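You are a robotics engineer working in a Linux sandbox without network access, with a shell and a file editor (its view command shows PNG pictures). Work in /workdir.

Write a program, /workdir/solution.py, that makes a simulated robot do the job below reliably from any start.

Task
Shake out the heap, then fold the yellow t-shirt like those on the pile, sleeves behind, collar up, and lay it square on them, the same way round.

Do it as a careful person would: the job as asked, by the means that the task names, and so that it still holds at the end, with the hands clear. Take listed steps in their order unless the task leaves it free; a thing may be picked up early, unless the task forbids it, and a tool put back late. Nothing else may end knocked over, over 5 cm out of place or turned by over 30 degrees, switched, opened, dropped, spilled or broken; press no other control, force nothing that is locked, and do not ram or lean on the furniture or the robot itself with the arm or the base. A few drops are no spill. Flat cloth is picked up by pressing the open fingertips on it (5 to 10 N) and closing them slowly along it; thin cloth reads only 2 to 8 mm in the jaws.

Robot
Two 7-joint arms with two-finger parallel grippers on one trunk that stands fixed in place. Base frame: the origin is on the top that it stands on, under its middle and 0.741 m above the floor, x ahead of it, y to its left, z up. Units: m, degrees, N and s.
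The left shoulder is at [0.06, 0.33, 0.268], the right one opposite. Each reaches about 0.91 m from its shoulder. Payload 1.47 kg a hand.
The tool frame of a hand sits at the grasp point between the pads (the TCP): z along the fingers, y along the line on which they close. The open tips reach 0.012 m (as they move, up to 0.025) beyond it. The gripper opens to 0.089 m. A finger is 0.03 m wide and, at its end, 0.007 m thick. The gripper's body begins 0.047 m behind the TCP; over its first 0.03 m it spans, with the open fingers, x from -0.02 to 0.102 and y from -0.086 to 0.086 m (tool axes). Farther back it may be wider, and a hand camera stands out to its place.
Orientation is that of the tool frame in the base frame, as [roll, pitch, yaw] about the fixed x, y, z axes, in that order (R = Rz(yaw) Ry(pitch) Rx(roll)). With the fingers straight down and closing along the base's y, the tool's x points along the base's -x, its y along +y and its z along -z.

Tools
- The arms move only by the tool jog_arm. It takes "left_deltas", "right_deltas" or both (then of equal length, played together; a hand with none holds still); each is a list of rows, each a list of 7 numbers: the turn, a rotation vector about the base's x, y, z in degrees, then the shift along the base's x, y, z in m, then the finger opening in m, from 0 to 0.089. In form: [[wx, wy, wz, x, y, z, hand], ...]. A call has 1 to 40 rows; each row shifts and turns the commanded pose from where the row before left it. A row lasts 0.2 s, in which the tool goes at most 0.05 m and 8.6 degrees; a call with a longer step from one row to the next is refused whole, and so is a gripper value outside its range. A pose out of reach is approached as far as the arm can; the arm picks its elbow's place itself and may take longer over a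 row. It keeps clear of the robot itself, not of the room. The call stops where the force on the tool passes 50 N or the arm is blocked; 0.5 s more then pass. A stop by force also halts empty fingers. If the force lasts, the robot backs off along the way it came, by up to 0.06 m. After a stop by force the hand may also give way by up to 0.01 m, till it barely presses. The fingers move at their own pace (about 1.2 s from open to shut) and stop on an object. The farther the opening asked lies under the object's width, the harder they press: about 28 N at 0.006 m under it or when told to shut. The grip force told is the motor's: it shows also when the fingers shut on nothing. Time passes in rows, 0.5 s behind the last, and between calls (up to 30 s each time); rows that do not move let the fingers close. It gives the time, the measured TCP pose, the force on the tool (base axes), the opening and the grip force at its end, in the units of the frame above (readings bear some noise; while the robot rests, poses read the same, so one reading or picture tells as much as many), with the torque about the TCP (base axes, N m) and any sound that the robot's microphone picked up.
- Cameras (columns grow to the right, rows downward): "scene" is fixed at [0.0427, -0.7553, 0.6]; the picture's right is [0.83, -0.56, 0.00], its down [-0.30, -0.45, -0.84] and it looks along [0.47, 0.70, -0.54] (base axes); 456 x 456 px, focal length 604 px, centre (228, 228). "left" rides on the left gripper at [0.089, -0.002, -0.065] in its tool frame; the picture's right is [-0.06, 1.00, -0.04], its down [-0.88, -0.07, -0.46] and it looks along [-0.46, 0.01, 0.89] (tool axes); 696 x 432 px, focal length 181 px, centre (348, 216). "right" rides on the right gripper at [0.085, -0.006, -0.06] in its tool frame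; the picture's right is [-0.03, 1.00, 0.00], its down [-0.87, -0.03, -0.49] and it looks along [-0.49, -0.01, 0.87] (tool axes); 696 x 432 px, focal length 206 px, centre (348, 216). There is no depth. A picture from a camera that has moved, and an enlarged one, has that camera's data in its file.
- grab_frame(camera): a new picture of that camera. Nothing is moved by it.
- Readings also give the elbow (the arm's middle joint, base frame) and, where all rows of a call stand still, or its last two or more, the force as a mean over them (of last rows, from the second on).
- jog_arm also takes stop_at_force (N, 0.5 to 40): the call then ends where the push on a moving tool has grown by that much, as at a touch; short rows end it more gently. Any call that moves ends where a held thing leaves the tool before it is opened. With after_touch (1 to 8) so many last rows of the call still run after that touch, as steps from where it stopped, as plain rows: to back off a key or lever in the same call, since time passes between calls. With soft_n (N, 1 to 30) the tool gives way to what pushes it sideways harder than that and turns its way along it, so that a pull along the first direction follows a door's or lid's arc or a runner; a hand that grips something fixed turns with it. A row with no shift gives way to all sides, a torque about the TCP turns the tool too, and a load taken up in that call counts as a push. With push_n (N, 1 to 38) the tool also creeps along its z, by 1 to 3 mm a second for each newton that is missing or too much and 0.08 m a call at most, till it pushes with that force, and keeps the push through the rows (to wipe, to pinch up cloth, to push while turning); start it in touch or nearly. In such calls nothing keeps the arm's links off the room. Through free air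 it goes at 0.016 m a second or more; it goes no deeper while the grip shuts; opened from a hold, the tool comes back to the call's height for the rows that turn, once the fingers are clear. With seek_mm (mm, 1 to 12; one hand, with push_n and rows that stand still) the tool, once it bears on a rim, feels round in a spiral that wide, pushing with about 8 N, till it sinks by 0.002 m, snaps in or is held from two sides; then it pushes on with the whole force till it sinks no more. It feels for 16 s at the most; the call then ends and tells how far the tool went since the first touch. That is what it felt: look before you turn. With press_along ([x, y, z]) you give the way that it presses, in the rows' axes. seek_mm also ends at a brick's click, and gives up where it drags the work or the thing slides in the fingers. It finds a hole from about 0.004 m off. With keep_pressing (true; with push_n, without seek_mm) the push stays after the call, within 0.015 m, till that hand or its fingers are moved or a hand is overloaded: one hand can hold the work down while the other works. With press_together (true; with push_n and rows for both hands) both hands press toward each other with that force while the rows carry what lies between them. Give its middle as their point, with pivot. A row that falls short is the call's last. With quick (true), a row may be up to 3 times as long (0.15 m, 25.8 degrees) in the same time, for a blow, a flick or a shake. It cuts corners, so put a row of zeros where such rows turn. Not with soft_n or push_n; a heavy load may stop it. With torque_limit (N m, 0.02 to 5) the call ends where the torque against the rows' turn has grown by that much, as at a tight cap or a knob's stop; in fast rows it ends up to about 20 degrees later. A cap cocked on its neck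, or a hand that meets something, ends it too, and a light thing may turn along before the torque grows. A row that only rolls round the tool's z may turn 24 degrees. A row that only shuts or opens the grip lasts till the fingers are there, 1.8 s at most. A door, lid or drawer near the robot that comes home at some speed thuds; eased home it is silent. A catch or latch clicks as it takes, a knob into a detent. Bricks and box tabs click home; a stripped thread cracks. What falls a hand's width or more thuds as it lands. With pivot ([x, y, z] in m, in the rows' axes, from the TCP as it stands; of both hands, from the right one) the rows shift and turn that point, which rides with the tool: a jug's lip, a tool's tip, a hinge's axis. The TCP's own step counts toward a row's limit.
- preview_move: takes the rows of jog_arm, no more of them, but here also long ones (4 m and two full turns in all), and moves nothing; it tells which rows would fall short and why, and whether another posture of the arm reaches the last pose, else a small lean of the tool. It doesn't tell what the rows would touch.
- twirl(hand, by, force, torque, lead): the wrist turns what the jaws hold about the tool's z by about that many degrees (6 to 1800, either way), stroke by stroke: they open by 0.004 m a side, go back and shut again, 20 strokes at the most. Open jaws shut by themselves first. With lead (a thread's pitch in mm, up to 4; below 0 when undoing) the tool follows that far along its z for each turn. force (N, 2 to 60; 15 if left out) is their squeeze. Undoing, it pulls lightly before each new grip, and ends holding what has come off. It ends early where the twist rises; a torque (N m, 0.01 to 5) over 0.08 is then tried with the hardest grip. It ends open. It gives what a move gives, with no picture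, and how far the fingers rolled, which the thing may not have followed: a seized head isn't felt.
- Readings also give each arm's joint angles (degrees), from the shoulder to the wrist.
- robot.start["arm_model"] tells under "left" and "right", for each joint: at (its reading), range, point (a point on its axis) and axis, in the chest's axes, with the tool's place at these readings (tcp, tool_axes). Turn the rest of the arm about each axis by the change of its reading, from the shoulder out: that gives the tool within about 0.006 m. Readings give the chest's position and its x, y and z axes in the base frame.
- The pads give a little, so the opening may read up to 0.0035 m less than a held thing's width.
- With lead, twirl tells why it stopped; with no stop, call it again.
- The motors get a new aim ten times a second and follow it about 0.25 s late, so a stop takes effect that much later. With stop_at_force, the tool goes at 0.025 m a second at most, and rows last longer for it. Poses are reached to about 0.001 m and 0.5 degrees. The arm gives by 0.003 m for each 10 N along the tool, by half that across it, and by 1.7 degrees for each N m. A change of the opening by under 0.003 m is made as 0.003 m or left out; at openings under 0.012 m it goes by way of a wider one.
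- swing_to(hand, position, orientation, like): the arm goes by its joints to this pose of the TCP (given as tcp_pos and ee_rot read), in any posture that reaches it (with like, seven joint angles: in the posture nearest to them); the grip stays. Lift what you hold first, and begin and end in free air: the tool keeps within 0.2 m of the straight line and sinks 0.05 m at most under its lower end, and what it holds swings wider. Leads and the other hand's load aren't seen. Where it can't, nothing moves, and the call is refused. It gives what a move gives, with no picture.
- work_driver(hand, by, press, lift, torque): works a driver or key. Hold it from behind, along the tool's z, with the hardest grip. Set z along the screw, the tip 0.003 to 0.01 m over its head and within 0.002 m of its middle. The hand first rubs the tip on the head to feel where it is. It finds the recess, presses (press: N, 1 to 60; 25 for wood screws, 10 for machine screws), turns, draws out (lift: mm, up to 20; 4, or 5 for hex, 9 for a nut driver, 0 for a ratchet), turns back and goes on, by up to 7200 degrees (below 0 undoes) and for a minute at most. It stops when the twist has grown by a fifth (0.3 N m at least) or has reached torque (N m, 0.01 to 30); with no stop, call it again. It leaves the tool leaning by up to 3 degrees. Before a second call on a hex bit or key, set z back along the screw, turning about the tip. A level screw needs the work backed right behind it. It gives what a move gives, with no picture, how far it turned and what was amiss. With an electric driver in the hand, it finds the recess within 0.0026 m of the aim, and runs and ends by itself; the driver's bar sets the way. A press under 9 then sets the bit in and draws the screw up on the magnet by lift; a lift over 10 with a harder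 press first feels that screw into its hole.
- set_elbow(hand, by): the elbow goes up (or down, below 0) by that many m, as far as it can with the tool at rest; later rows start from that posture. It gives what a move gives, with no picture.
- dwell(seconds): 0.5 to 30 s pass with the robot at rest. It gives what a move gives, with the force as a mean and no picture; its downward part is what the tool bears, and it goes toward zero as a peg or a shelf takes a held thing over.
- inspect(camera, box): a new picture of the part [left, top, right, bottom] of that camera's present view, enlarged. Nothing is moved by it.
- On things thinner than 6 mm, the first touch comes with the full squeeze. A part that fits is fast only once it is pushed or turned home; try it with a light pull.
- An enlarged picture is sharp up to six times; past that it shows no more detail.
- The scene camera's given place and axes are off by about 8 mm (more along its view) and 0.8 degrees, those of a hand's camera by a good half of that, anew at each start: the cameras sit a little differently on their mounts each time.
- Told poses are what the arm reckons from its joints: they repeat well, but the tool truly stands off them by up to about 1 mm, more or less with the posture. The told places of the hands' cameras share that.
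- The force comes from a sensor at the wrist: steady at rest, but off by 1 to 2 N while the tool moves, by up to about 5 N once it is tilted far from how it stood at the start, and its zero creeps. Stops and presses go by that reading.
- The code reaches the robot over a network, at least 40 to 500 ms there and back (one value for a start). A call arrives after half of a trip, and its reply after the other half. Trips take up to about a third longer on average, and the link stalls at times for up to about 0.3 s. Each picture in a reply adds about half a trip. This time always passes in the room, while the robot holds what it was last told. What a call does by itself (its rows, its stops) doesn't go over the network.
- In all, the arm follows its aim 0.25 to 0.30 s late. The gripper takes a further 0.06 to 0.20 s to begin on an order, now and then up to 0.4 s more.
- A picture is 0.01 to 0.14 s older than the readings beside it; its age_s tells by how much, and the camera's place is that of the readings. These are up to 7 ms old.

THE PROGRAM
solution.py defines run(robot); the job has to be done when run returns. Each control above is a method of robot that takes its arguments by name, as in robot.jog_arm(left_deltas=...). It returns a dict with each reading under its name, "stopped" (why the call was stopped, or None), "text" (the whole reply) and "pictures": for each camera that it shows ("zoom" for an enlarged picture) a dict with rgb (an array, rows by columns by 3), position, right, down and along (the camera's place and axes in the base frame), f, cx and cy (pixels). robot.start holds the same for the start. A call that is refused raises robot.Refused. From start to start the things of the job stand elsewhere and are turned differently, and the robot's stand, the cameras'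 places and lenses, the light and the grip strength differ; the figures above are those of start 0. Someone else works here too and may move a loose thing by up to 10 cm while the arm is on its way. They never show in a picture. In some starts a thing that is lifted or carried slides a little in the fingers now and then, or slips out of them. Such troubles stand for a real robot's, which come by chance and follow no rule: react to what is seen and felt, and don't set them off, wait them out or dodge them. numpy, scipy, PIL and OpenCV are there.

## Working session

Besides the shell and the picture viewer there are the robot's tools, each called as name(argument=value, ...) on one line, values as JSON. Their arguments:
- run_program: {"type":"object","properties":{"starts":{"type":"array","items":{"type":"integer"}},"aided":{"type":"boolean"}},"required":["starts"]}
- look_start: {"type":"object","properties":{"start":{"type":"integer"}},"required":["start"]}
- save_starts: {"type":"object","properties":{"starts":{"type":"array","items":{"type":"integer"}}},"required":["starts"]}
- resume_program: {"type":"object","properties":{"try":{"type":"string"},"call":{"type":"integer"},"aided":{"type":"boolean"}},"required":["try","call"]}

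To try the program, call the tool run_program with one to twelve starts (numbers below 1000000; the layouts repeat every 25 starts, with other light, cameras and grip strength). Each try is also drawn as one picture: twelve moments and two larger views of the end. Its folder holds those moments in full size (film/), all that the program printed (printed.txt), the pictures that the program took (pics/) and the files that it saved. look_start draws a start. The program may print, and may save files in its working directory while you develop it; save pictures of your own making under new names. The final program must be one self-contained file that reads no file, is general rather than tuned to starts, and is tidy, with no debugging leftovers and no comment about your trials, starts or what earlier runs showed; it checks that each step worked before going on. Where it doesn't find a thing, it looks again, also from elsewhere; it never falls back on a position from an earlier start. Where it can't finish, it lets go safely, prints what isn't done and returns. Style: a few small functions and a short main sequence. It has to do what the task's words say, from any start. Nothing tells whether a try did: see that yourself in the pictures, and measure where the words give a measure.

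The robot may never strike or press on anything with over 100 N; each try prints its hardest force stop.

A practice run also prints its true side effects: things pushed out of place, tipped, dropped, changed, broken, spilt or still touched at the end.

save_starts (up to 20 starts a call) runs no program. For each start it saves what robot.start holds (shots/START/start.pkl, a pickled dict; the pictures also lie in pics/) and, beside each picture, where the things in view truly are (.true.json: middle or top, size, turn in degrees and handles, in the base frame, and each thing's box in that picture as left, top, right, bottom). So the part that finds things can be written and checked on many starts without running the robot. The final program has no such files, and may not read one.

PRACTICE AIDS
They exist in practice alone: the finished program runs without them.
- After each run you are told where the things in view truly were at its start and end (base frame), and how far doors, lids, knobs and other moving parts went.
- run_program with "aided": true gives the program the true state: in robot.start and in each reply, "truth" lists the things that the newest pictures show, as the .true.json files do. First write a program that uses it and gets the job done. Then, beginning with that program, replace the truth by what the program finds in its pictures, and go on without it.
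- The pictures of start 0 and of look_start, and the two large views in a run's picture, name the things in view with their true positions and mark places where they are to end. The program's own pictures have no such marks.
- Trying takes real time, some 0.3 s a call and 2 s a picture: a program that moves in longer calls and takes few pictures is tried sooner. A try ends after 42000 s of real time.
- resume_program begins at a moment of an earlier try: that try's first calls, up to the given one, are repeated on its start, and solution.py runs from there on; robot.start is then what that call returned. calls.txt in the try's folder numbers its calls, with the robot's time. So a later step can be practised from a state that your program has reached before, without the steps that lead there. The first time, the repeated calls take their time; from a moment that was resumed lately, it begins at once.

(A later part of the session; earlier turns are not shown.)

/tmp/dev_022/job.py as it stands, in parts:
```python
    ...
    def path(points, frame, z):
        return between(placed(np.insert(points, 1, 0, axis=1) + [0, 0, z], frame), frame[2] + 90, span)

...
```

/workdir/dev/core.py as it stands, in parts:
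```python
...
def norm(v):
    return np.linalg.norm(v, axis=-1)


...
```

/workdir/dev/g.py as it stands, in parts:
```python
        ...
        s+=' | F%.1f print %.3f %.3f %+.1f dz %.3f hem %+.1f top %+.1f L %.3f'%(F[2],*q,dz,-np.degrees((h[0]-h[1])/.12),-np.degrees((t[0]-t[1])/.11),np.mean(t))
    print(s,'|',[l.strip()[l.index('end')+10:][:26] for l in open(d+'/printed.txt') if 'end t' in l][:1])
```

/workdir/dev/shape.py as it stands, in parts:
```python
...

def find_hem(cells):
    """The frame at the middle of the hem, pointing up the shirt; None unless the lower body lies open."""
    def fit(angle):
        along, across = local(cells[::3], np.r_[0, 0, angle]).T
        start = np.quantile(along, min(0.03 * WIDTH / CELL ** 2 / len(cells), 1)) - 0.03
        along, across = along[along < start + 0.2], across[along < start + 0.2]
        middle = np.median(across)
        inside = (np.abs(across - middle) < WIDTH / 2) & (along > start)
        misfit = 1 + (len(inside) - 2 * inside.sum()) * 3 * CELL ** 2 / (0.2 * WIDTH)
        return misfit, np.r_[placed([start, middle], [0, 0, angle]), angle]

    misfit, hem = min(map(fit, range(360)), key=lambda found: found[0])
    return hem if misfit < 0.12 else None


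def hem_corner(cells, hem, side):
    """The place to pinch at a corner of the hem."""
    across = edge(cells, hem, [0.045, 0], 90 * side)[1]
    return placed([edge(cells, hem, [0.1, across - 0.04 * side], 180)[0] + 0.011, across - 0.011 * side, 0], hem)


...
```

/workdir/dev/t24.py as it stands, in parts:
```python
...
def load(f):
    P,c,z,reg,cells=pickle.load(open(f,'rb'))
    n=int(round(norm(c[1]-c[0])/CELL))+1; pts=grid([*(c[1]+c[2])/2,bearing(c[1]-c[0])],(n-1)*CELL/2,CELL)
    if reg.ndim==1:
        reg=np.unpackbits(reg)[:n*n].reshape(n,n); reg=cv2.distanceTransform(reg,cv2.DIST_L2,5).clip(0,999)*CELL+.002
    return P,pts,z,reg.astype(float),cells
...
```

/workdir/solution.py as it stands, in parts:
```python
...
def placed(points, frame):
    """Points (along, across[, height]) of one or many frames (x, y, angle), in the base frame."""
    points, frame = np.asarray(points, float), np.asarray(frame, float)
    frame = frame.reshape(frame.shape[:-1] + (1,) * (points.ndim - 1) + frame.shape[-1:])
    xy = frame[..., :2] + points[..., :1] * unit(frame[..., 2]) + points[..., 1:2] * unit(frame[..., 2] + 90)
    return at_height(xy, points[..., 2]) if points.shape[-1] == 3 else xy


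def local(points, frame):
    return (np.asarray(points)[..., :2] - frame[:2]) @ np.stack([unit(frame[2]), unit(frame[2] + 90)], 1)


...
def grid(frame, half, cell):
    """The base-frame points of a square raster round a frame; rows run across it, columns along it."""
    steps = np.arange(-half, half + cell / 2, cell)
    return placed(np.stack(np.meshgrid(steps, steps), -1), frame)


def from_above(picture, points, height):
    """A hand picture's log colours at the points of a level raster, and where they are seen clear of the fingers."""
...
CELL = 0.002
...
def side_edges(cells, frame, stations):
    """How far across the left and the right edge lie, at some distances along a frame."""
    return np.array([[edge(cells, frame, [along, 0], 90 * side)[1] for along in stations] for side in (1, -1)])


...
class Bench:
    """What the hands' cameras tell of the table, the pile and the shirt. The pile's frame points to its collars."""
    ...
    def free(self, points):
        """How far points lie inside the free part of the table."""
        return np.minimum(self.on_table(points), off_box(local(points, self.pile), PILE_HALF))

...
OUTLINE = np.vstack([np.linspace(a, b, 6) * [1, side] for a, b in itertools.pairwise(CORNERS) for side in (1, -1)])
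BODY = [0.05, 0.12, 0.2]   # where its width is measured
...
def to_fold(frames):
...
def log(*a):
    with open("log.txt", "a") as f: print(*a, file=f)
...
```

```bash
cd /workdir; cat dev/e.py dev/e2.py dev/f.py; python3 dev/w.py 260 6 052_start705
```

```text
# end views in the pile frame: e.py out cols size run...
import sys; sys.path.insert(0,'/workdir')
import os,pickle,glob; os.chdir('/tmp')
from solution import *
out,cols,size=sys.argv[1],int(sys.argv[2]),int(sys.argv[3]); ims=[]
for r in sys.argv[4:]:
    d=sorted(glob.glob(f'/workdir/runs/*{r}'))[-1]; D=pickle.load(open(d+'/d.pkl','rb'))
    if 'end' not in D: continue
    P,pile,z=D['end']
    for p in P:
        c,_=from_above(p,grid(pile,.16,.32/(size-1)),z+.02); im=np.clip(np.exp(c)-12,0,255).astype(np.uint8)[...,::-1].copy()
        for h,col in ((PILE_HALF,(255,0,0)),):
            a=((.16-h)/.32*size).astype(int); cv2.rectangle(im,tuple(a),tuple(size-a),col)
        im=np.ascontiguousarray(np.rot90(im[::-1])); cv2.putText(im,r,(3,14),0,.5,(255,255,255)); ims.append(im)
while len(ims)%cols: ims.append(0*ims[0])
cv2.imwrite(out,np.vstack([np.hstack(ims[i:i+cols]) for i in range(0,len(ims),cols)]))
# e2.py size run... : end views at pile_z+dz with mask outline and +-.0945/.107 guides
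import sys; sys.path.insert(0,'/workdir')
import os,pickle,glob; os.chdir('/tmp')
from solution import *
size=int(sys.argv[1]); ims=[]
for r in sys.argv[2:]:
    d=sorted(glob.glob(f'/workdir/runs/*{r}'))[-1]; D=pickle.load(open(d+'/d.pkl','rb'))
    if 'end' not in D: continue
    P,pile,z=D['end']; cells=pickle.load(open(sorted(glob.glob(d+'/c??.pkl'))[-1],'rb'))[4]
    q=local(cells,pile); m=np.zeros((size,size),np.uint8); ij=np.clip(((q+.15)/.3*size).astype(int),0,size-1); m[ij[:,1],ij[:,0]]=1; m=grown(grown(m>0,5),-4)
    for p in P:
        c,_=from_above(p,grid(pile,.15,.3/(size-1)),z+.012); im=np.clip(np.exp(c)-12,0,255).astype(np.uint8)[...,::-1].copy()
        e=grown(m,1)&~m; e[::2]=0; im[e]=(0,0,255)
        a=((.15-np.array([.1145,.0945]))/.3*size).astype(int); cv2.rectangle(im,tuple(a),tuple(size-a),(255,0,0))
        im=np.ascontiguousarray(np.rot90(im[::-1])); cv2.putText(im,r[-3:]+' cam %.2f %.2f'%tuple(local(p['position'],pile)),(3,14),0,.5,(255,255,255)); ims.append(im)
cols=1800//size//2*2
while len(ims)%cols: ims.append(0*ims[0])
cv2.imwrite('/tmp/a.png',np.vstack([np.hstack(ims[i:i+cols]) for i in range(0,len(ims),cols)]))
# f.py size run... : flat, after fold 1, strip (in the hem frame), end
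import sys; sys.path.insert(0,'/workdir')
import os,pickle,glob,re; os.chdir('/tmp')
from solution import *
S=int(sys.argv[1]); rows=[]
def view(p,F,z,marks):
    c,_=from_above(p,grid(F,.25,.5/(S-1)),z); im=np.clip(np.exp(c)-12,0,255).astype(np.uint8)[...,::-1]
    im=np.ascontiguousarray(np.rot90(im[::-1]))
    for a in marks: im[::4,int(S/2-a*2*S)]=(255,0,0)
    return im
for r in sys.argv[2:]:
    d=sorted(glob.glob(f'/workdir/runs/*{r}'))[-1]; last=None; looks=[]; F=None
    for l in open(d+'/log.txt'):
        if re.match(r'## c\d\d',l): last=l[3:6]
        if l.startswith('## centred') and F is None: F=np.array(eval(l[11:l.index(']')+1])); F=np.r_[placed([.22,0],F),F[2]]
        if F is not None and l.startswith('## pinch') and last not in looks: looks.append(last)
    ims=[]
    for k,c in enumerate(looks[:2]+looks[-1:]):
        P,_,z,*_=pickle.load(open(f'{d}/{c}.pkl','rb')); p=min(P,key=lambda p:norm(p['position'][:2]-F[:2]))
        im=view(p,F,z+.008,[-.08,0,.08]); ims.append(im[:,[S//20,S//20,S//4][k]:[-S//20,-S//4,-S//4][k]])
    D=pickle.load(open(d+'/d.pkl','rb'))
    if 'end' in D: P,pile,z=D['end']; ims+=[view(p,pile,z+.03,[-.095,0,.095])[:,S//5:-S//5] for p in P[1:]]
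    im=np.hstack(ims); cv2.putText(im,r[-3:],(3,14),0,.5,(255,255,255)); rows.append(im)
W=max(r.shape[1] for r in rows); rows=[np.pad(r,((0,0),(0,W-r.shape[1]),(0,0))) for r in rows]
if len(rows)%2: rows.append(0*rows[0])
cv2.imwrite('/tmp/a.png',np.vstack([np.hstack(rows[i:i+2]) for i in range(0,len(rows),2)]))
```

View /tmp/a.png

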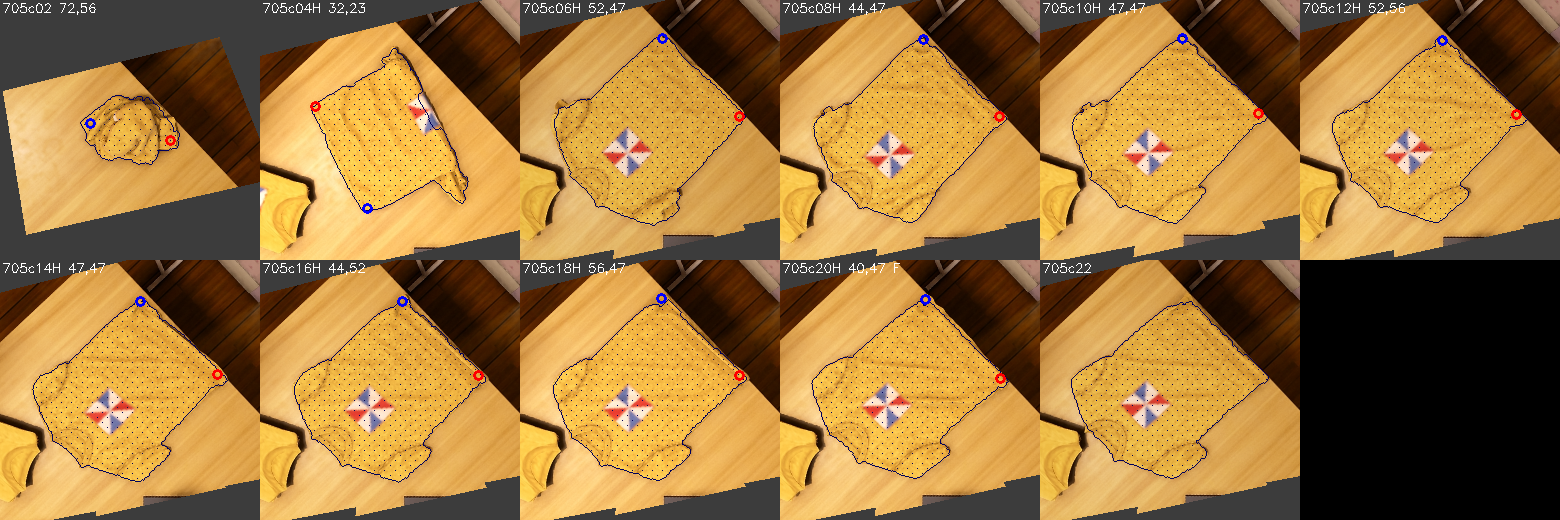

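```bash
cd /workdir; grep -E "^## (find_hem|best_place)" runs/052_start705/log.txt | cut -c1-220 | head -12; cat > /tmp/q.py <<'E'
import sys,glob,re,pickle; sys.path.insert(0,'/workdir')
import os; os.chdir('/tmp')
from solution import *
for d in sorted(glob.glob('/workdir/runs/052_*')):
    L=open(d+'/log.txt').read().split('\n'); out=[]
    B=Bench.__new__(Bench); vars(B).update(pickle.load(open(d+'/d.pkl','rb'))['bench'])
    for l in L:
        if l.startswith('## best_place to_fold'):
            F=np.array(eval(l[l.index('['):l.index(']')+1])); out.append('plan %s %.1f free %.3f'%(F.round(2),to_fold(F),B.free(placed(np.clip(OUTLINE,[0,-.16],[1,.16]),F)).min()))
        if l.startswith('## find_hem [') and out and len(out)<4:
            F=np.array(eval(l[l.index('['):l.index(']')+1])); out.append('got %.1f %s'%(to_fold(F),l[l.rindex('['):]))
    print(d[-3:],*out[:2])
E
python3 /tmp/q.py
```

```text
## find_hem None
## best_place <lambda> [0.442, -0.324, 112.5] -1 room [0.045, 0.126, 0.18, 0.177]
## find_hem [0.364, -0.067, 296.0] [[0.156, 0.153, 0.16], [-0.157, -0.156, -0.163]] [0.274, 0.274]
## best_place to_fold [0.554, -0.369, 135.0] -1 room [0.073, 0.163, 0.173, 0.176]
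## find_hem [0.55, -0.361, 137.0] [[0.155, 0.155, 0.157], [-0.151, -0.157, -0.161]] [0.405, 0.408]
## best_place to_fold [0.554, -0.369, 135.0] -1 room [0.073, 0.163, 0.173, 0.176]
## find_hem [0.548, -0.358, 135.0] [[0.15, 0.154, 0.155], [-0.152, -0.154, -0.154]] [0.399, 0.401]
## best_place to_fold [0.554, -0.369, 135.0] -1 room [0.073, 0.163, 0.173, 0.176]
## find_hem [0.548, -0.357, 137.0] [[0.15, 0.15, 0.15], [-0.149, -0.157, -0.16]] [0.4, 0.406]
## best_place to_fold [0.554, -0.369, 135.0] -1 room [0.073, 0.163, 0.173, 0.176]
## find_hem [0.553, -0.354, 138.0] [[0.15, 0.152, 0.148], [-0.143, -0.155, -0.159]] [0.394, 0.404]
## best_place to_fold [0.554, -0.369, 135.0] -1 room [0.073, 0.163, 0.173, 0.176]
701 plan [  0.54  -0.35 135.  ] 1.5 free 0.019 got 1.5 [0.418, 0.426]
704 plan [  0.49  -0.4  127.5 ] 1.9 free -0.002 got 1.9 [0.418, 0.426]
705 plan [  0.55  -0.37 135.  ] 1.4 free -0.002 got 1.5 [0.405, 0.408]
709 plan [  0.65  -0.18 172.5 ] 1.5 free 0.027 got 1.5 [0.415, 0.419]
711 plan [  0.63  -0.18 157.5 ] 1.4 free 0.032 got 1.4 [0.408, 0.424]
712 plan [  0.54  -0.37 135.  ] 1.5 free 0.026 got 1.5 [0.417, 0.425]
715 plan [  0.62  -0.26 150.  ] 1.4 free 0.032 got 1.4 [0.41, 0.425]
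717 plan [  0.55  -0.38 135.  ] 1.5 free 0.024 got 1.5 [0.411, 0.419]
718 plan [  0.59  -0.33 142.5 ] 1.4 free 0.026 got 1.4 [0.419, 0.42]
719 plan [  0.57  -0.3  142.5 ] 1.4 free 0.026 got 1.4 [0.405, 0.417]
720 plan [ 6.500e-01 -1.700e-01  1.725e+02] 1.5 free 0.036 got 1.5 [0.414, 0.419]
722 plan [  0.59  -0.26 150.  ] 1.5 free 0.045 got 1.5 [0.415, 0.422]
```

```bash
cd /workdir; python3 dev/e2.py 300 052_start701 052_start704 052_start709 052_start711 052_start712 052_start715 052_start717 052_start718 052_start719 052_start720 052_start722
```

```text
(no output)
```

View /tmp/a.png

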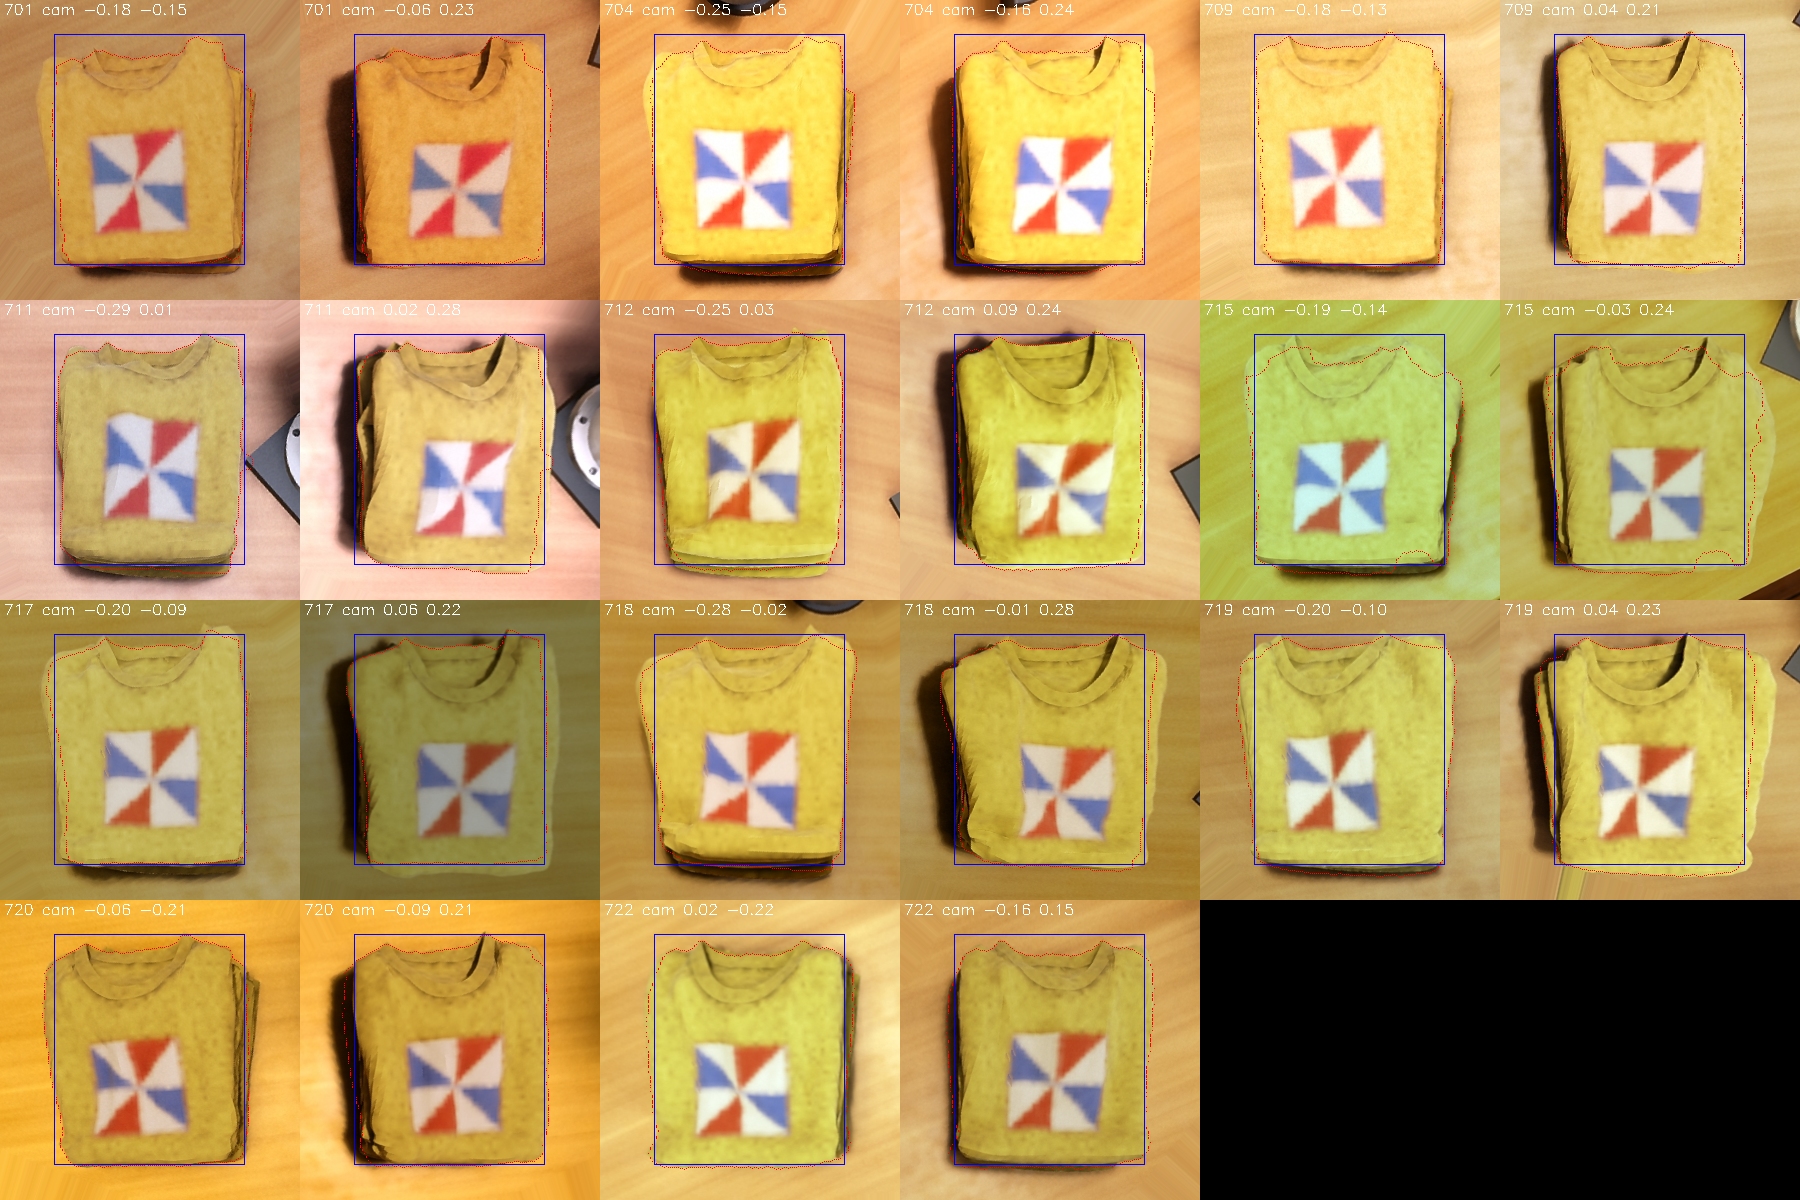

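```bash
cd /workdir; python3 dev/f.py 340 052_start715 052_start718 052_start719 052_start717 052_start709 052_start712; for s in 701 704 709 711 712 715 717 718 719 720 722; do echo $s $(grep -E "^## centred" runs/052_start$s/log.txt | tail -1 | sed 's/.*\] \[\[/[[/') $(grep -E "^## pinch" runs/052_start$s/log.txt | tail -3 | sed 's/## pinch [0-9.]* //; s/\] .*/]/'); done
```

```text
701 [[0.084, 0.084, 0.082, 0.081, 0.083], [-0.083, -0.085, -0.084, -0.083, -0.081]] [0.0043, 0.0043] [0.0043, 0.005] [0.0073, 0.0076]
704 [[0.089, 0.09, 0.086, 0.081, 0.082], [-0.089, -0.089, -0.086, -0.083, -0.078]] [0.0041, 0.0044] [0.0044, 0.0048] [0.0071, 0.0068]
709 [[0.083, 0.084, 0.083, 0.082, 0.08], [-0.084, -0.083, -0.082, -0.082, -0.078]] [0.004, 0.0043] [0.0036, 0.0043] [0.0069, 0.0069]
711 [[0.082, 0.086, 0.085, 0.081, 0.08], [-0.083, -0.086, -0.083, -0.081, -0.077]] [0.0041, 0.0041] [0.0043, 0.0052] [0.008, 0.0069]
712 [[0.086, 0.084, 0.08, 0.08, 0.083], [-0.086, -0.087, -0.084, -0.082, -0.078]] [0.0036, 0.0036] [0.004, 0.0036] [0.0068, 0.0061]
715 [[0.097, 0.094, 0.088, 0.087, 0.086], [-0.092, -0.096, -0.092, -0.094, -0.071]] [0.004, 0.004] [0.0044, 0.004] [0.0081, 0.0072]
717 [[0.086, 0.09, 0.085, 0.082, 0.08], [-0.083, -0.085, -0.09, -0.083, -0.077]] [0.0044, 0.0044] [0.0036, 0.0041] [0.008, 0.0068]
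718 [[0.089, 0.088, 0.085, 0.081, 0.083], [-0.086, -0.089, -0.088, -0.084, -0.08]] [0.0047, 0.0039] [0.0044, 0.0044] [0.0073, 0.0052]
719 [[0.095, 0.092, 0.089, 0.084, 0.084], [-0.091, -0.093, -0.091, -0.088, -0.079]] [0.0045, 0.0045] [0.0051, 0.0048] [0.0077, 0.0077]
720 [[0.09, 0.091, 0.085, 0.084, 0.086], [-0.091, -0.089, -0.087, -0.085, -0.083]] [0.0048, 0.0041] [0.0048, 0.0041] [0.0078, 0.0067]
722 [[0.096, 0.096, 0.091, 0.091, 0.085], [-0.1, -0.094, -0.091, -0.089, -0.086]] [0.0044, 0.004] [0.004, 0.0047] [0.0084, 0.0072]
```

View /tmp/a.png

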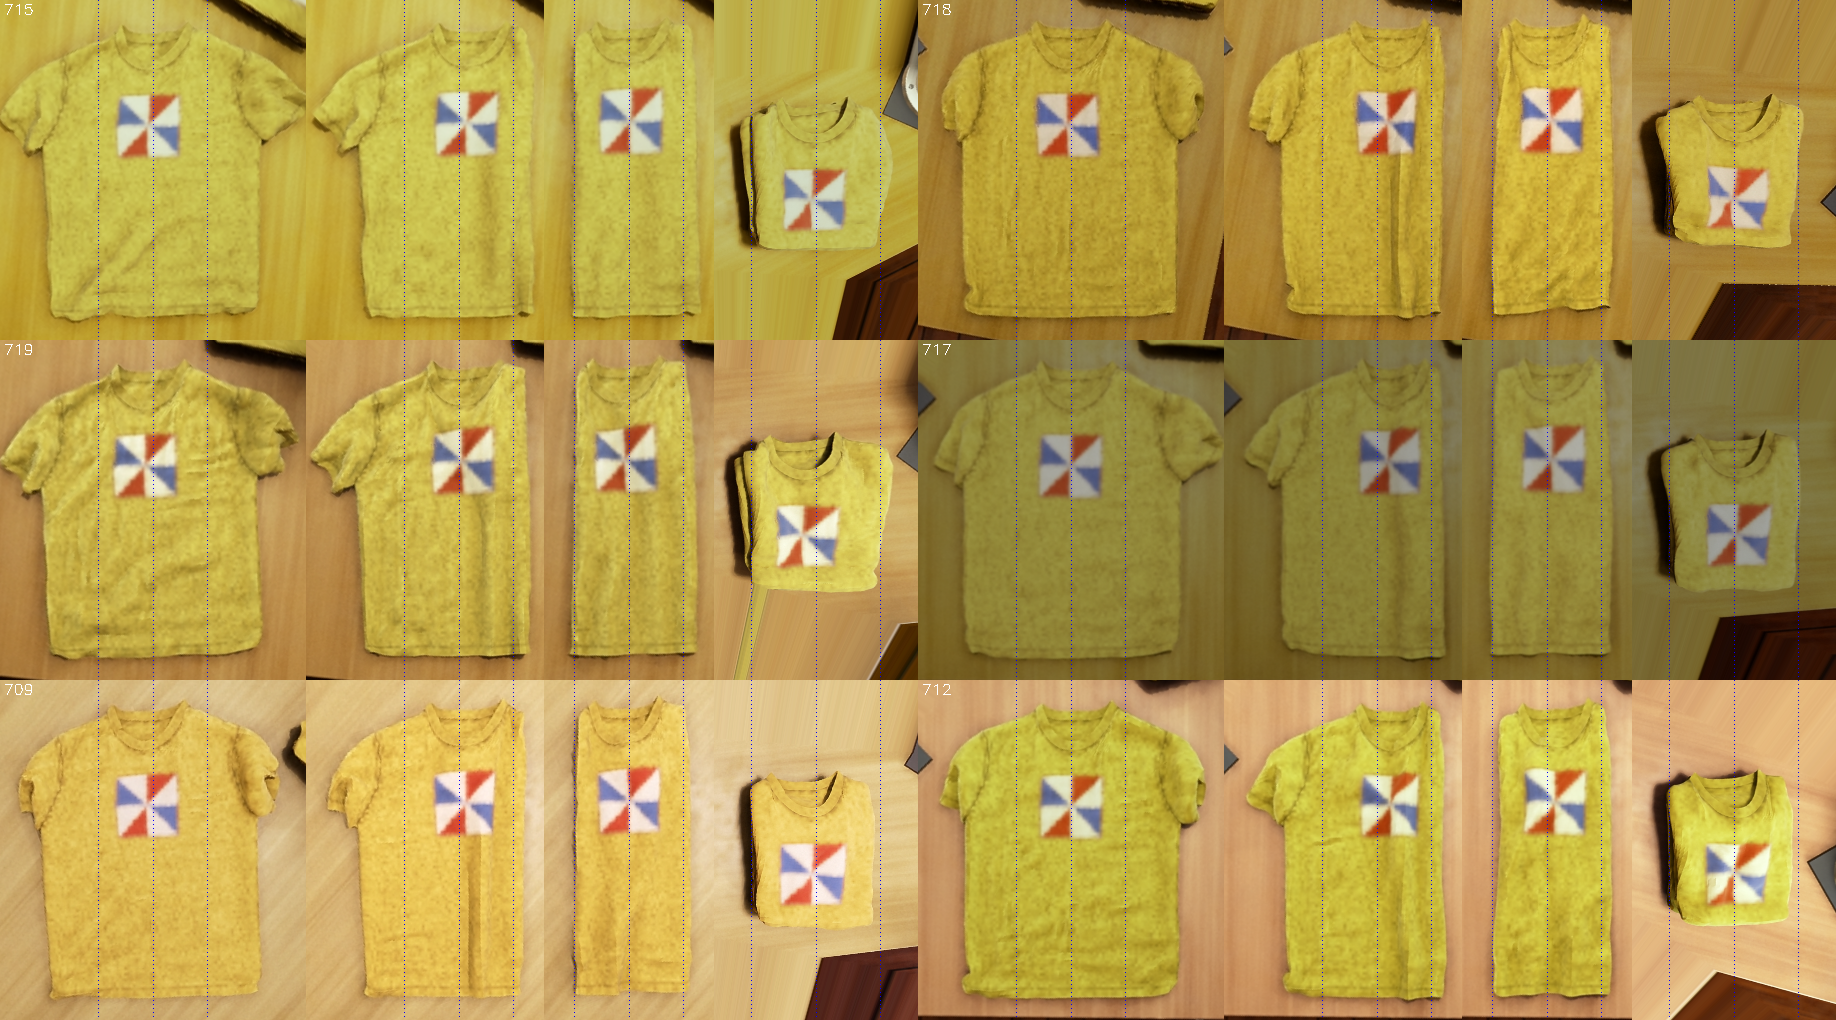

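```bash
cd /workdir; ls runs/052_start701 | tr '\n' ' '; cat > dev/k.py <<'E'
# k.py glob... : flat sleeve span, fold results, end extents
import sys,glob,re,pickle; sys.path.insert(0,'/workdir')
import os; os.chdir('/tmp')
from solution import *
for g in sys.argv[1:]:
  for d in sorted(glob.glob('/workdir/runs/'+g+'*')):
    last=None; looks=[]; F=[]; W=[]
    for l in open(d+'/log.txt'):
        if re.match(r'## c\d\d',l): last=l[3:6]
        if l.startswith('## centred'): F.append(np.array(eval(l[11:l.index(']')+1])))
        if F and l.startswith('## pinch') and last not in looks: looks.append(last); W.append(eval(l[l.index('['):l.index(']')+1]))
        if len(looks)==3: break
    if len(looks)<3: continue
    C=[pickle.load(open(f'{d}/{c}.pkl','rb'))[4].astype(float) for c in looks]
    q=local(C[0],F[0]); st=[.05,.21,.35]
    e0,e1,e2=[side_edges(c,F[0],st) for c in C]
    drawn=np.mean(side_edges(C[1],F[0],BODY)[0]-side_edges(C[0],F[0],BODY)[0])
    P=open(d+'/printed.txt').read(); m=re.search(r'end t.*\) \[(.*?)\] \[(.*?)\]',P); t=re.search(r' corners (\S+) own_corners (\S+)',P)
    w=-1 if not m else float(m[2].split()[1])-float(m[1].split()[1])
    tw=(np.ptp(np.array(eval(t[1]))[:,1]),abs(np.diff(np.array(eval(t[2]))[:2,1]))[0]) if t else ''
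    mm=lambda x:np.round(1000*np.array(x)).astype(int)
    print(d[-12:].replace('_start',' '),'span',mm(np.ptp(q[:,1])),'area',mm(len(q)*CELL**2),'w',mm(e0[0,1]-e0[1,1]),'drawn',mm(drawn),'w1',mm(e1[0]-e1[1])[:2],'strip',mm(e2[0]-e2[1]),'pinch',mm(10*np.array(W[2])),'end',mm(w),*tw)
E
python3 dev/k.py 047 048 050 051 052
```

```text
c00.pkl c01.pkl c02.pkl c03.pkl c04.pkl c05.pkl c06.pkl c07.pkl calls.txt d.pkl film film.png log.txt pics printed.txt solution.py v_c00.png v_c01.png v_c02.png v_c03.png v_c04.png v_c05.png v_c06.png v_c07.png 047 552 span 399 area 138 w 318 drawn -14 w1 [245 243] strip [176 169 171] pinch [75 73] end 212
047 553 span 367 area 136 w 318 drawn -22 w1 [234 243] strip [163 167 154] pinch [67 73] end 201
047 557 span 386 area 133 w 319 drawn -20 w1 [237 235] strip [180 168 164] pinch [84 68] end 202
047 563 span 391 area 138 w 320 drawn -17 w1 [237 247] strip [170 173 167] pinch [72 67] end 226
047 566 span 394 area 132 w 313 drawn -19 w1 [228 233] strip [174 151 152] pinch [49 52] end 216
047 573 span 464 area 141 w 320 drawn -18 w1 [241 242] strip [177 180 170] pinch [77 77] end 207
048 550 span 424 area 140 w 318 drawn -18 w1 [247 240] strip [187 177 171] pinch [76 72] end -1000
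048 556 span 393 area 136 w 316 drawn -22 w1 [242 234] strip [170 173 167] pinch [80 65] end 199 190 121
048 558 span 404 area 137 w 317 drawn -19 w1 [238 243] strip [184 176 169] pinch [77 77] end 206 183 137
048 560 span 455 area 142 w 318 drawn -22 w1 [246 246] strip [175 176 167] pinch [75 68] end 212 202 118
048 571 span 415 area 145 w 325 drawn -18 w1 [249 254] strip [183 183 183] pinch [72 76] end 210 196 127
048 577 span 441 area 143 w 345 drawn -15 w1 [246 248] strip [187 191 192] pinch [76 76] end 229 192 94
050 575 span 450 area 139 w 313 drawn -20 w1 [239 237] strip [161 168 162] pinch [80 75] end 216
050 582 span 397 area 138 w 322 drawn -20 w1 [237 240] strip [174 161 163] pinch [71 69] end 230
050 583 span 426 area 136 w 317 drawn -18 w1 [231 241] strip [178 174 166] pinch [71 76] end 232
050 585 span 424 area 142 w 315 drawn -18 w1 [232 237] strip [180 166 166] pinch [77 71] end 227
050 596 span 446 area 139 w 317 drawn -19 w1 [241 243] strip [184 180 172] pinch [84 76] end 213
050 598 span 396 area 133 w 313 drawn -23 w1 [223 232] strip [172 175 169] pinch [81 72] end 230
051 578 span 404 area 138 w 312 drawn -18 w1 [231 231] strip [169 169 159] pinch [76 69] end 217 203 103
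051 581 span 415 area 136 w 316 drawn -19 w1 [234 241] strip [177 173 169] pinch [72 72] end 193 176 79
051 588 span 402 area 139 w 318 drawn -19 w1 [242 245] strip [180 174 166] pinch [67 77] end 211 187 101
051 591 span 397 area 140 w 319 drawn -18 w1 [241 235] strip [178 167 166] pinch [67 73] end 211 195 118
051 600 span 438 area 139 w 318 drawn -19 w1 [240 243] strip [178 178 175] pinch [75 75] end 208 190 75
051 652 span 416 area 137 w 320 drawn -21 w1 [236 238] strip [174 175 172] pinch [69 72] end 204 194 123
052 701 span 426 area 140 w 318 drawn -19 w1 [231 236] strip [167 166 166] pinch [73 76] end 198
052 704 span 438 area 143 w 324 drawn -19 w1 [244 240] strip [177 173 162] pinch [71 68] end 201
052 709 span 379 area 135 w 315 drawn -16 w1 [232 240] strip [167 165 163] pinch [69 69] end 187
052 711 span 392 area 135 w 314 drawn -22 w1 [225 224] strip [166 168 161] pinch [80 69] end 192
052 712 span 390 area 137 w 314 drawn -22 w1 [235 232] strip [172 165 163] pinch [68 61] end 189
052 715 span 457 area 142 w 319 drawn -13 w1 [254 254] strip [188 180 170] pinch [81 72] end 216
052 717 span 430 area 136 w 316 drawn -18 w1 [233 235] strip [169 175 161] pinch [80 68] end 198
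052 718 span 385 area 138 w 320 drawn -20 w1 [225 239] strip [174 174 164] pinch [73 52] end 212
052 719 span 435 area 137 w 315 drawn -14 w1 [245 256] strip [186 180 167] pinch [77 77] end 216
052 720 span 364 area 133 w 316 drawn -13 w1 [238 241] strip [181 172 167] pinch [78 67] end 204
052 722 span 402 area 138 w 318 drawn -18 w1 [245 245] strip [196 182 174] pinch [84 72] end 204
```

```bash
cd /workdir; cat dev/x11.py; cat runs/050_start5{75,96,83}/printed.txt | cut -c1-400; tail -12 runs/052_start719/calls.txt | cut -c1-100; sed -n 120,140p runs/052_start719/calls.txt | cut -c1-80
```

```text
SPAN, LEAN = ((0.134, 10), (0.105, 16))[START % 2]
def measure(B):
    T = B.arms.robot.grab_frame(camera="left")["truth"]; T = T["things"] if isinstance(T, dict) else T
    s = [t for t in T if "yellow" in t["name"]][0]
    return {**{k: local(np.array(s[k]), B.pile) for k in ("centre", "corners", "own_corners", "neck")}, "top": s["top_z"] - B.pile_z, "z": s["centre"][2] - B.pile_z}
def lay_on_pile(arms, B, strip):
    pile = B.pile + [0, 0, 180]
    def plan(path, dspan=0, lean=0, yaw=0):
        ways = side_by_side(joined(abreast(LIFTING + [0, 0, B.z], strip, -1, SPAN), abreast(path + [0, 0, B.pile_z], pile, 1, SPAN + dspan)))
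        line = unit(bearing((ways["left"] - ways["right"])[:, :2]))
        for (hand, way), s in zip(ways.items(), (1, -1)):
            way[-2:, 4:] -= 25 * unit(pile[2])
            way[:, 4:] -= s * (LEAN - 10) * line
            way[7:, 4:] -= s * lean * line[7:] * np.r_[[1] * (len(path) - 1), dspan < 0][:, None]
            way[7:-2, 3] += s * yaw
        return ways
    ways = plan(STACKING)
    grip(arms, ways, 0.07, strip[:2]); print([arms.reading[h + "_width"] for h in HANDS])
    arms.carry(part(ways, np.s_[1:8]), 0.03)
    DIAG = np.array([[-0.15, 0, 0.235], [-0.15, 0, 0.19], [-0.04, 0, 0.15], [0.06, 0, 0.06], [0.086, 0, 0.025]])
    ZIP = np.vstack([STACKING[:3], [[-0.03, 0, 0.13]], STACKING[2:]])
    V = [("lean", dict(lean=15)), ("yaw+", dict(lean=14, yaw=18)), ("yaw-", dict(lean=14, yaw=-18)), ("near", dict(lean=6, dspan=-0.02)), ("diag", dict(path=DIAG)), ("zip", dict(path=ZIP))]
    V = [("base", {})] + V[START % 6:] + V[:START % 6] + [("base2", {}), ("wide", dict(dspan=0.014))]
    out = []
    for k, (name, v) in enumerate(V):
        ways = plan(**{"path": STACKING, **v})
        try:
            if k: arms.carry(part(ways, np.s_[7:8]), 0.03)
            arms.shift(HANDS, [0, 0, 0], 3); hang = measure(B)
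            if k in (0, 1): scene(arms, at_height(placed([0.13, 0], B.pile), 0.16))
            arms.carry(part(ways, np.s_[8:]), 0.03)
            out.append((name, hang, measure(B), [arms.reading[h + "_width"] for h in HANDS])); keep("flare", out)
        except Failed as e: print(name, e)
        if k < len(V) - 1: arms.carry(part(plan(STACKING), [9, 7]), 0.04)
    arms.release(HANDS)
_c = check_pile
def check_pile(B):
    try: _c(B)
    except Failed as e: print(e)
ATTEMPTS = 1
[0.008, 0.0075]
end t=283 ([0.005, -0.002], -0.4, 0.033) [-0.118 -0.101] [0.113 0.115]
[0.0084, 0.0076]
end t=319 ([-0.004, 0.005], -0.1, 0.029) [-0.124 -0.105] [0.108 0.108]
[0.0071, 0.0076]
end t=296 ([0.004, -0.001], -2.1, 0.027) [-0.112 -0.125] [0.117 0.107]
part of the shirt sticks out of the pile
137 196.3 s jog_arm
138 199.6 s jog_arm
139 201.6 s swing_to
140 204.2 s swing_to
141 204.4 s grab_frame
142 204.6 s grab_frame
143 204.7 s inspect
144 204.9 s inspect
145 205.4 s inspect
146 205.6 s inspect
147 206.0 s inspect
148 206.1 s inspect
120 165.9 s jog_arm
121 166.0 s grab_frame
122 166.2 s grab_frame
123 166.4 s inspect
124 166.6 s inspect
125 167.0 s inspect
126 167.2 s inspect
127 170.9 s jog_arm
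128 172.8 s swing_to
129 175.5 s jog_arm
130 176.8 s jog_arm
131 178.3 s jog_arm
132 180.2 s jog_arm
133 184.0 s jog_arm
134 189.9 s jog_arm
135 191.2 s jog_arm
136 194.7 s jog_arm
137 196.3 s jog_arm
138 199.6 s jog_arm
139 201.6 s swing_to
140 204.2 s swing_to
```

```bash
cd /workdir; cat > /tmp/q.py <<'E'
import pickle,glob,numpy as np
R={}
for d in sorted(glob.glob('/workdir/runs/050_*')):
    for name,hang,lay,w in pickle.load(open(d+'/d.pkl','rb'))['flare']:
        f=lambda m:(int(1000*np.ptp(m['corners'][:,1])),int(1000*np.ptp(m['own_corners'][:2,1])))
        R.setdefault(name,[]).append((f(hang),f(lay)))
for k,v in R.items(): print('%6s'%k,' '.join('%d/%d>%d/%d'%(*a,*b) for a,b in v), np.mean(v,0)[1].round())
E
python3 /tmp/q.py; python3 -c "
import cv2,glob,numpy as np
cv2.imwrite('/tmp/a.png',np.hstack([cv2.imread(f) for f in sorted(glob.glob('/workdir/runs/050_*/side.png'))[:2]]))"
```

```text
  base 151/86>186/82 179/93>189/93 177/116>200/133 177/108>191/126 165/89>190/99 165/82>182/97 [190. 105.]
   zip 171/85>189/92 204/101>213/108 205/135>224/151 199/131>208/151 190/107>209/124 192/83>184/89 [204. 119.]
  lean 159/71>190/79 168/65>180/68 158/79>200/134 160/90>187/124 178/88>195/99 180/60>184/78 [189.  97.]
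  yaw+ 158/59>191/85 154/67>190/72 164/74>193/109 157/93>191/125 171/81>198/97 169/67>185/74 [191.  94.]
  yaw- 172/75>192/83 177/72>207/83 167/92>199/131 186/107>193/138 182/83>193/106 195/73>206/93 [198. 106.]
  near 168/71>191/88 187/76>210/83 161/93>204/125 156/77>179/106 159/87>186/108 183/77>206/97 [196. 101.]
  diag 185/80>198/94 202/95>212/100 204/130>217/143 192/117>211/136 190/104>200/112 190/85>181/85 [203. 112.]
 base2 186/81>199/91 204/103>214/105 204/138>223/148 192/138>199/152 192/102>205/113 203/102>216/109 [209. 120.]
  wide 182/78>205/86 206/105>220/111 206/146>227/158 213/154>211/170 200/106>212/118 224/110>225/119 [217. 127.]
```

View /tmp/a.png

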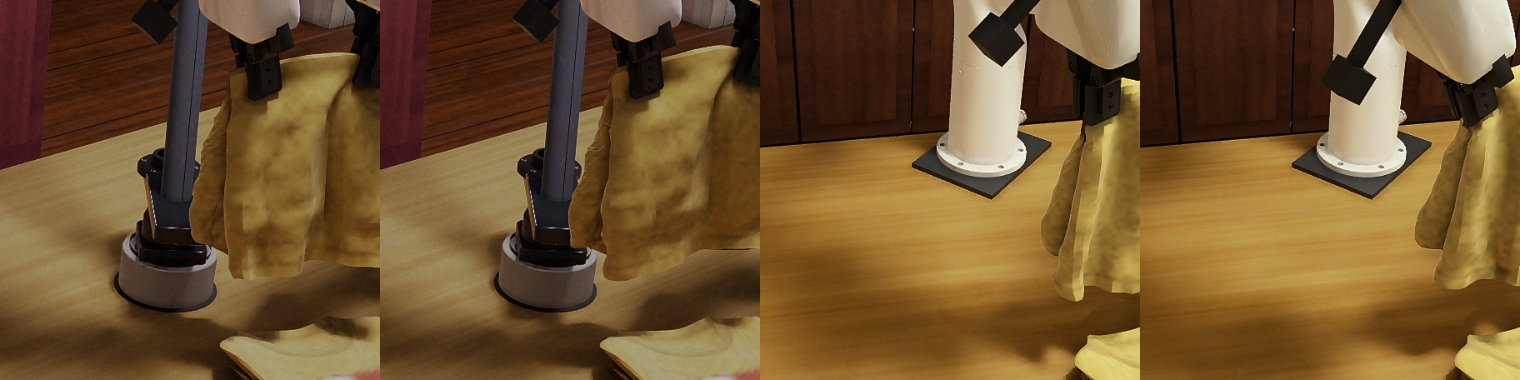

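```bash
cd /workdir; cp dev/job.py dev/job_052.py; cp dev/shape.py dev/shape_052.py; cp dev/core.py dev/core_052.py
cat > dev/mklooks.py <<'E'
# collects accepted looks (cells + small top view) in /tmp/looks.pkl
import sys; sys.path.insert(0,'/workdir')
import os,pickle,glob,re; os.chdir('/tmp')
from solution import *
out=[]; H=.33; S=200
for g in sys.argv[1:]:
  for d in sorted(glob.glob(f'/workdir/runs/{g}*')):
    looks=[]
    for l in open(d+'/log.txt'):
        if re.match(r'## c\d\d',l): last=l[3:6]
        elif l.startswith('## find_hem'): looks.append(last)
    for c in looks:
        P,_,z,_,cells=pickle.load(open(f'{d}/{c}.pkl','rb')); F=np.r_[(cells.min(0)+cells.max(0))/2,0]; p=min(P,key=lambda p:norm(p['position'][:2]-F[:2]))
        col,seen=from_above(p,grid(F,H,2*H/(S-1)),z); im=np.clip(np.exp(col)-12,0,255).astype(np.uint8)[...,::-1].copy(); im[~seen]=60
        out.append((d[-3:]+c,cells.astype(float),F,im,d))
pickle.dump(out,open('/tmp/looks.pkl','wb')); print(len(out))
E
python3 dev/mklooks.py 051 048_start550 052
cat > dev/t32.py <<'E'
import sys; sys.path.insert(0,'/workdir')
import os,pickle,inspect; os.chdir('/tmp')
from solution import *
src=open('/workdir/dev/shape_052.py').read(); src=src[src.index('def find_hem'):src.index('def hem_corner')].replace('return hem if misfit < 0.12 else None','return misfit,hem'); exec(src)
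H=.33; S=200; ims=[]
for n,cells,F,im,d in pickle.load(open('/tmp/looks.pkl','rb')):
    m,h=find_hem(cells)
    if '052' in d or int(n[-2:])<7: print(n[:3],round(m,2),end='; '); continue
    px=lambda q:tuple(((local(q,F)+H)/2/H*(S-1)).round().astype(int))
    cv2.polylines(im,[np.array([px(q) for q in placed([[.2,.16],[0,.16],[0,-.16],[.2,-.16]],h)])],False,(255,0,0))
    im=np.ascontiguousarray(np.rot90(im[::-1])); cv2.putText(im,n+' %.2f a%d'%(m,len(cells)*4e-3),(2,12),0,.45,(255,255,255)); ims.append((m,im))
ims=[i for m,i in sorted(ims,key=lambda x:x[0])][:45]; cols=9
while len(ims)%cols: ims.append(0*ims[0])
cv2.imwrite('/tmp/a.png',np.vstack([np.hstack(ims[i:i+cols]) for i in range(0,len(ims),cols)]))
E
python3 dev/t32.py
```

```text
135
578 0.63; 578 0.05; 578 0.02; 581 0.62; 581 0.1; 581 0.03; 588 0.66; 588 0.04; 588 0.02; 591 0.64; 591 0.05; 591 0.03; 600 0.65; 600 0.04; 600 0.02; 652 0.64; 652 0.04; 652 0.03; 550 0.65; 550 0.04; 550 0.03; 701 0.63; 701 0.04; 701 0.01; 704 0.64; 704 0.04; 704 0.03; 705 0.64; 705 0.04; 705 0.04; 705 0.06; 705 0.06; 705 0.07; 705 0.07; 705 0.06; 705 0.07; 705 0.08; 709 0.62; 709 0.04; 709 0.04; 711 0.65; 711 0.04; 711 0.04; 712 0.64; 712 0.05; 712 0.03; 715 0.61; 715 0.06; 715 0.03; 717 0.61; 717 0.05; 717 0.03; 718 0.64; 718 0.05; 718 0.02; 719 0.63; 719 0.04; 719 0.02; 720 0.64; 720 0.05; 720 0.04; 722 0.63; 722 0.04; 722 0.02; 
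```

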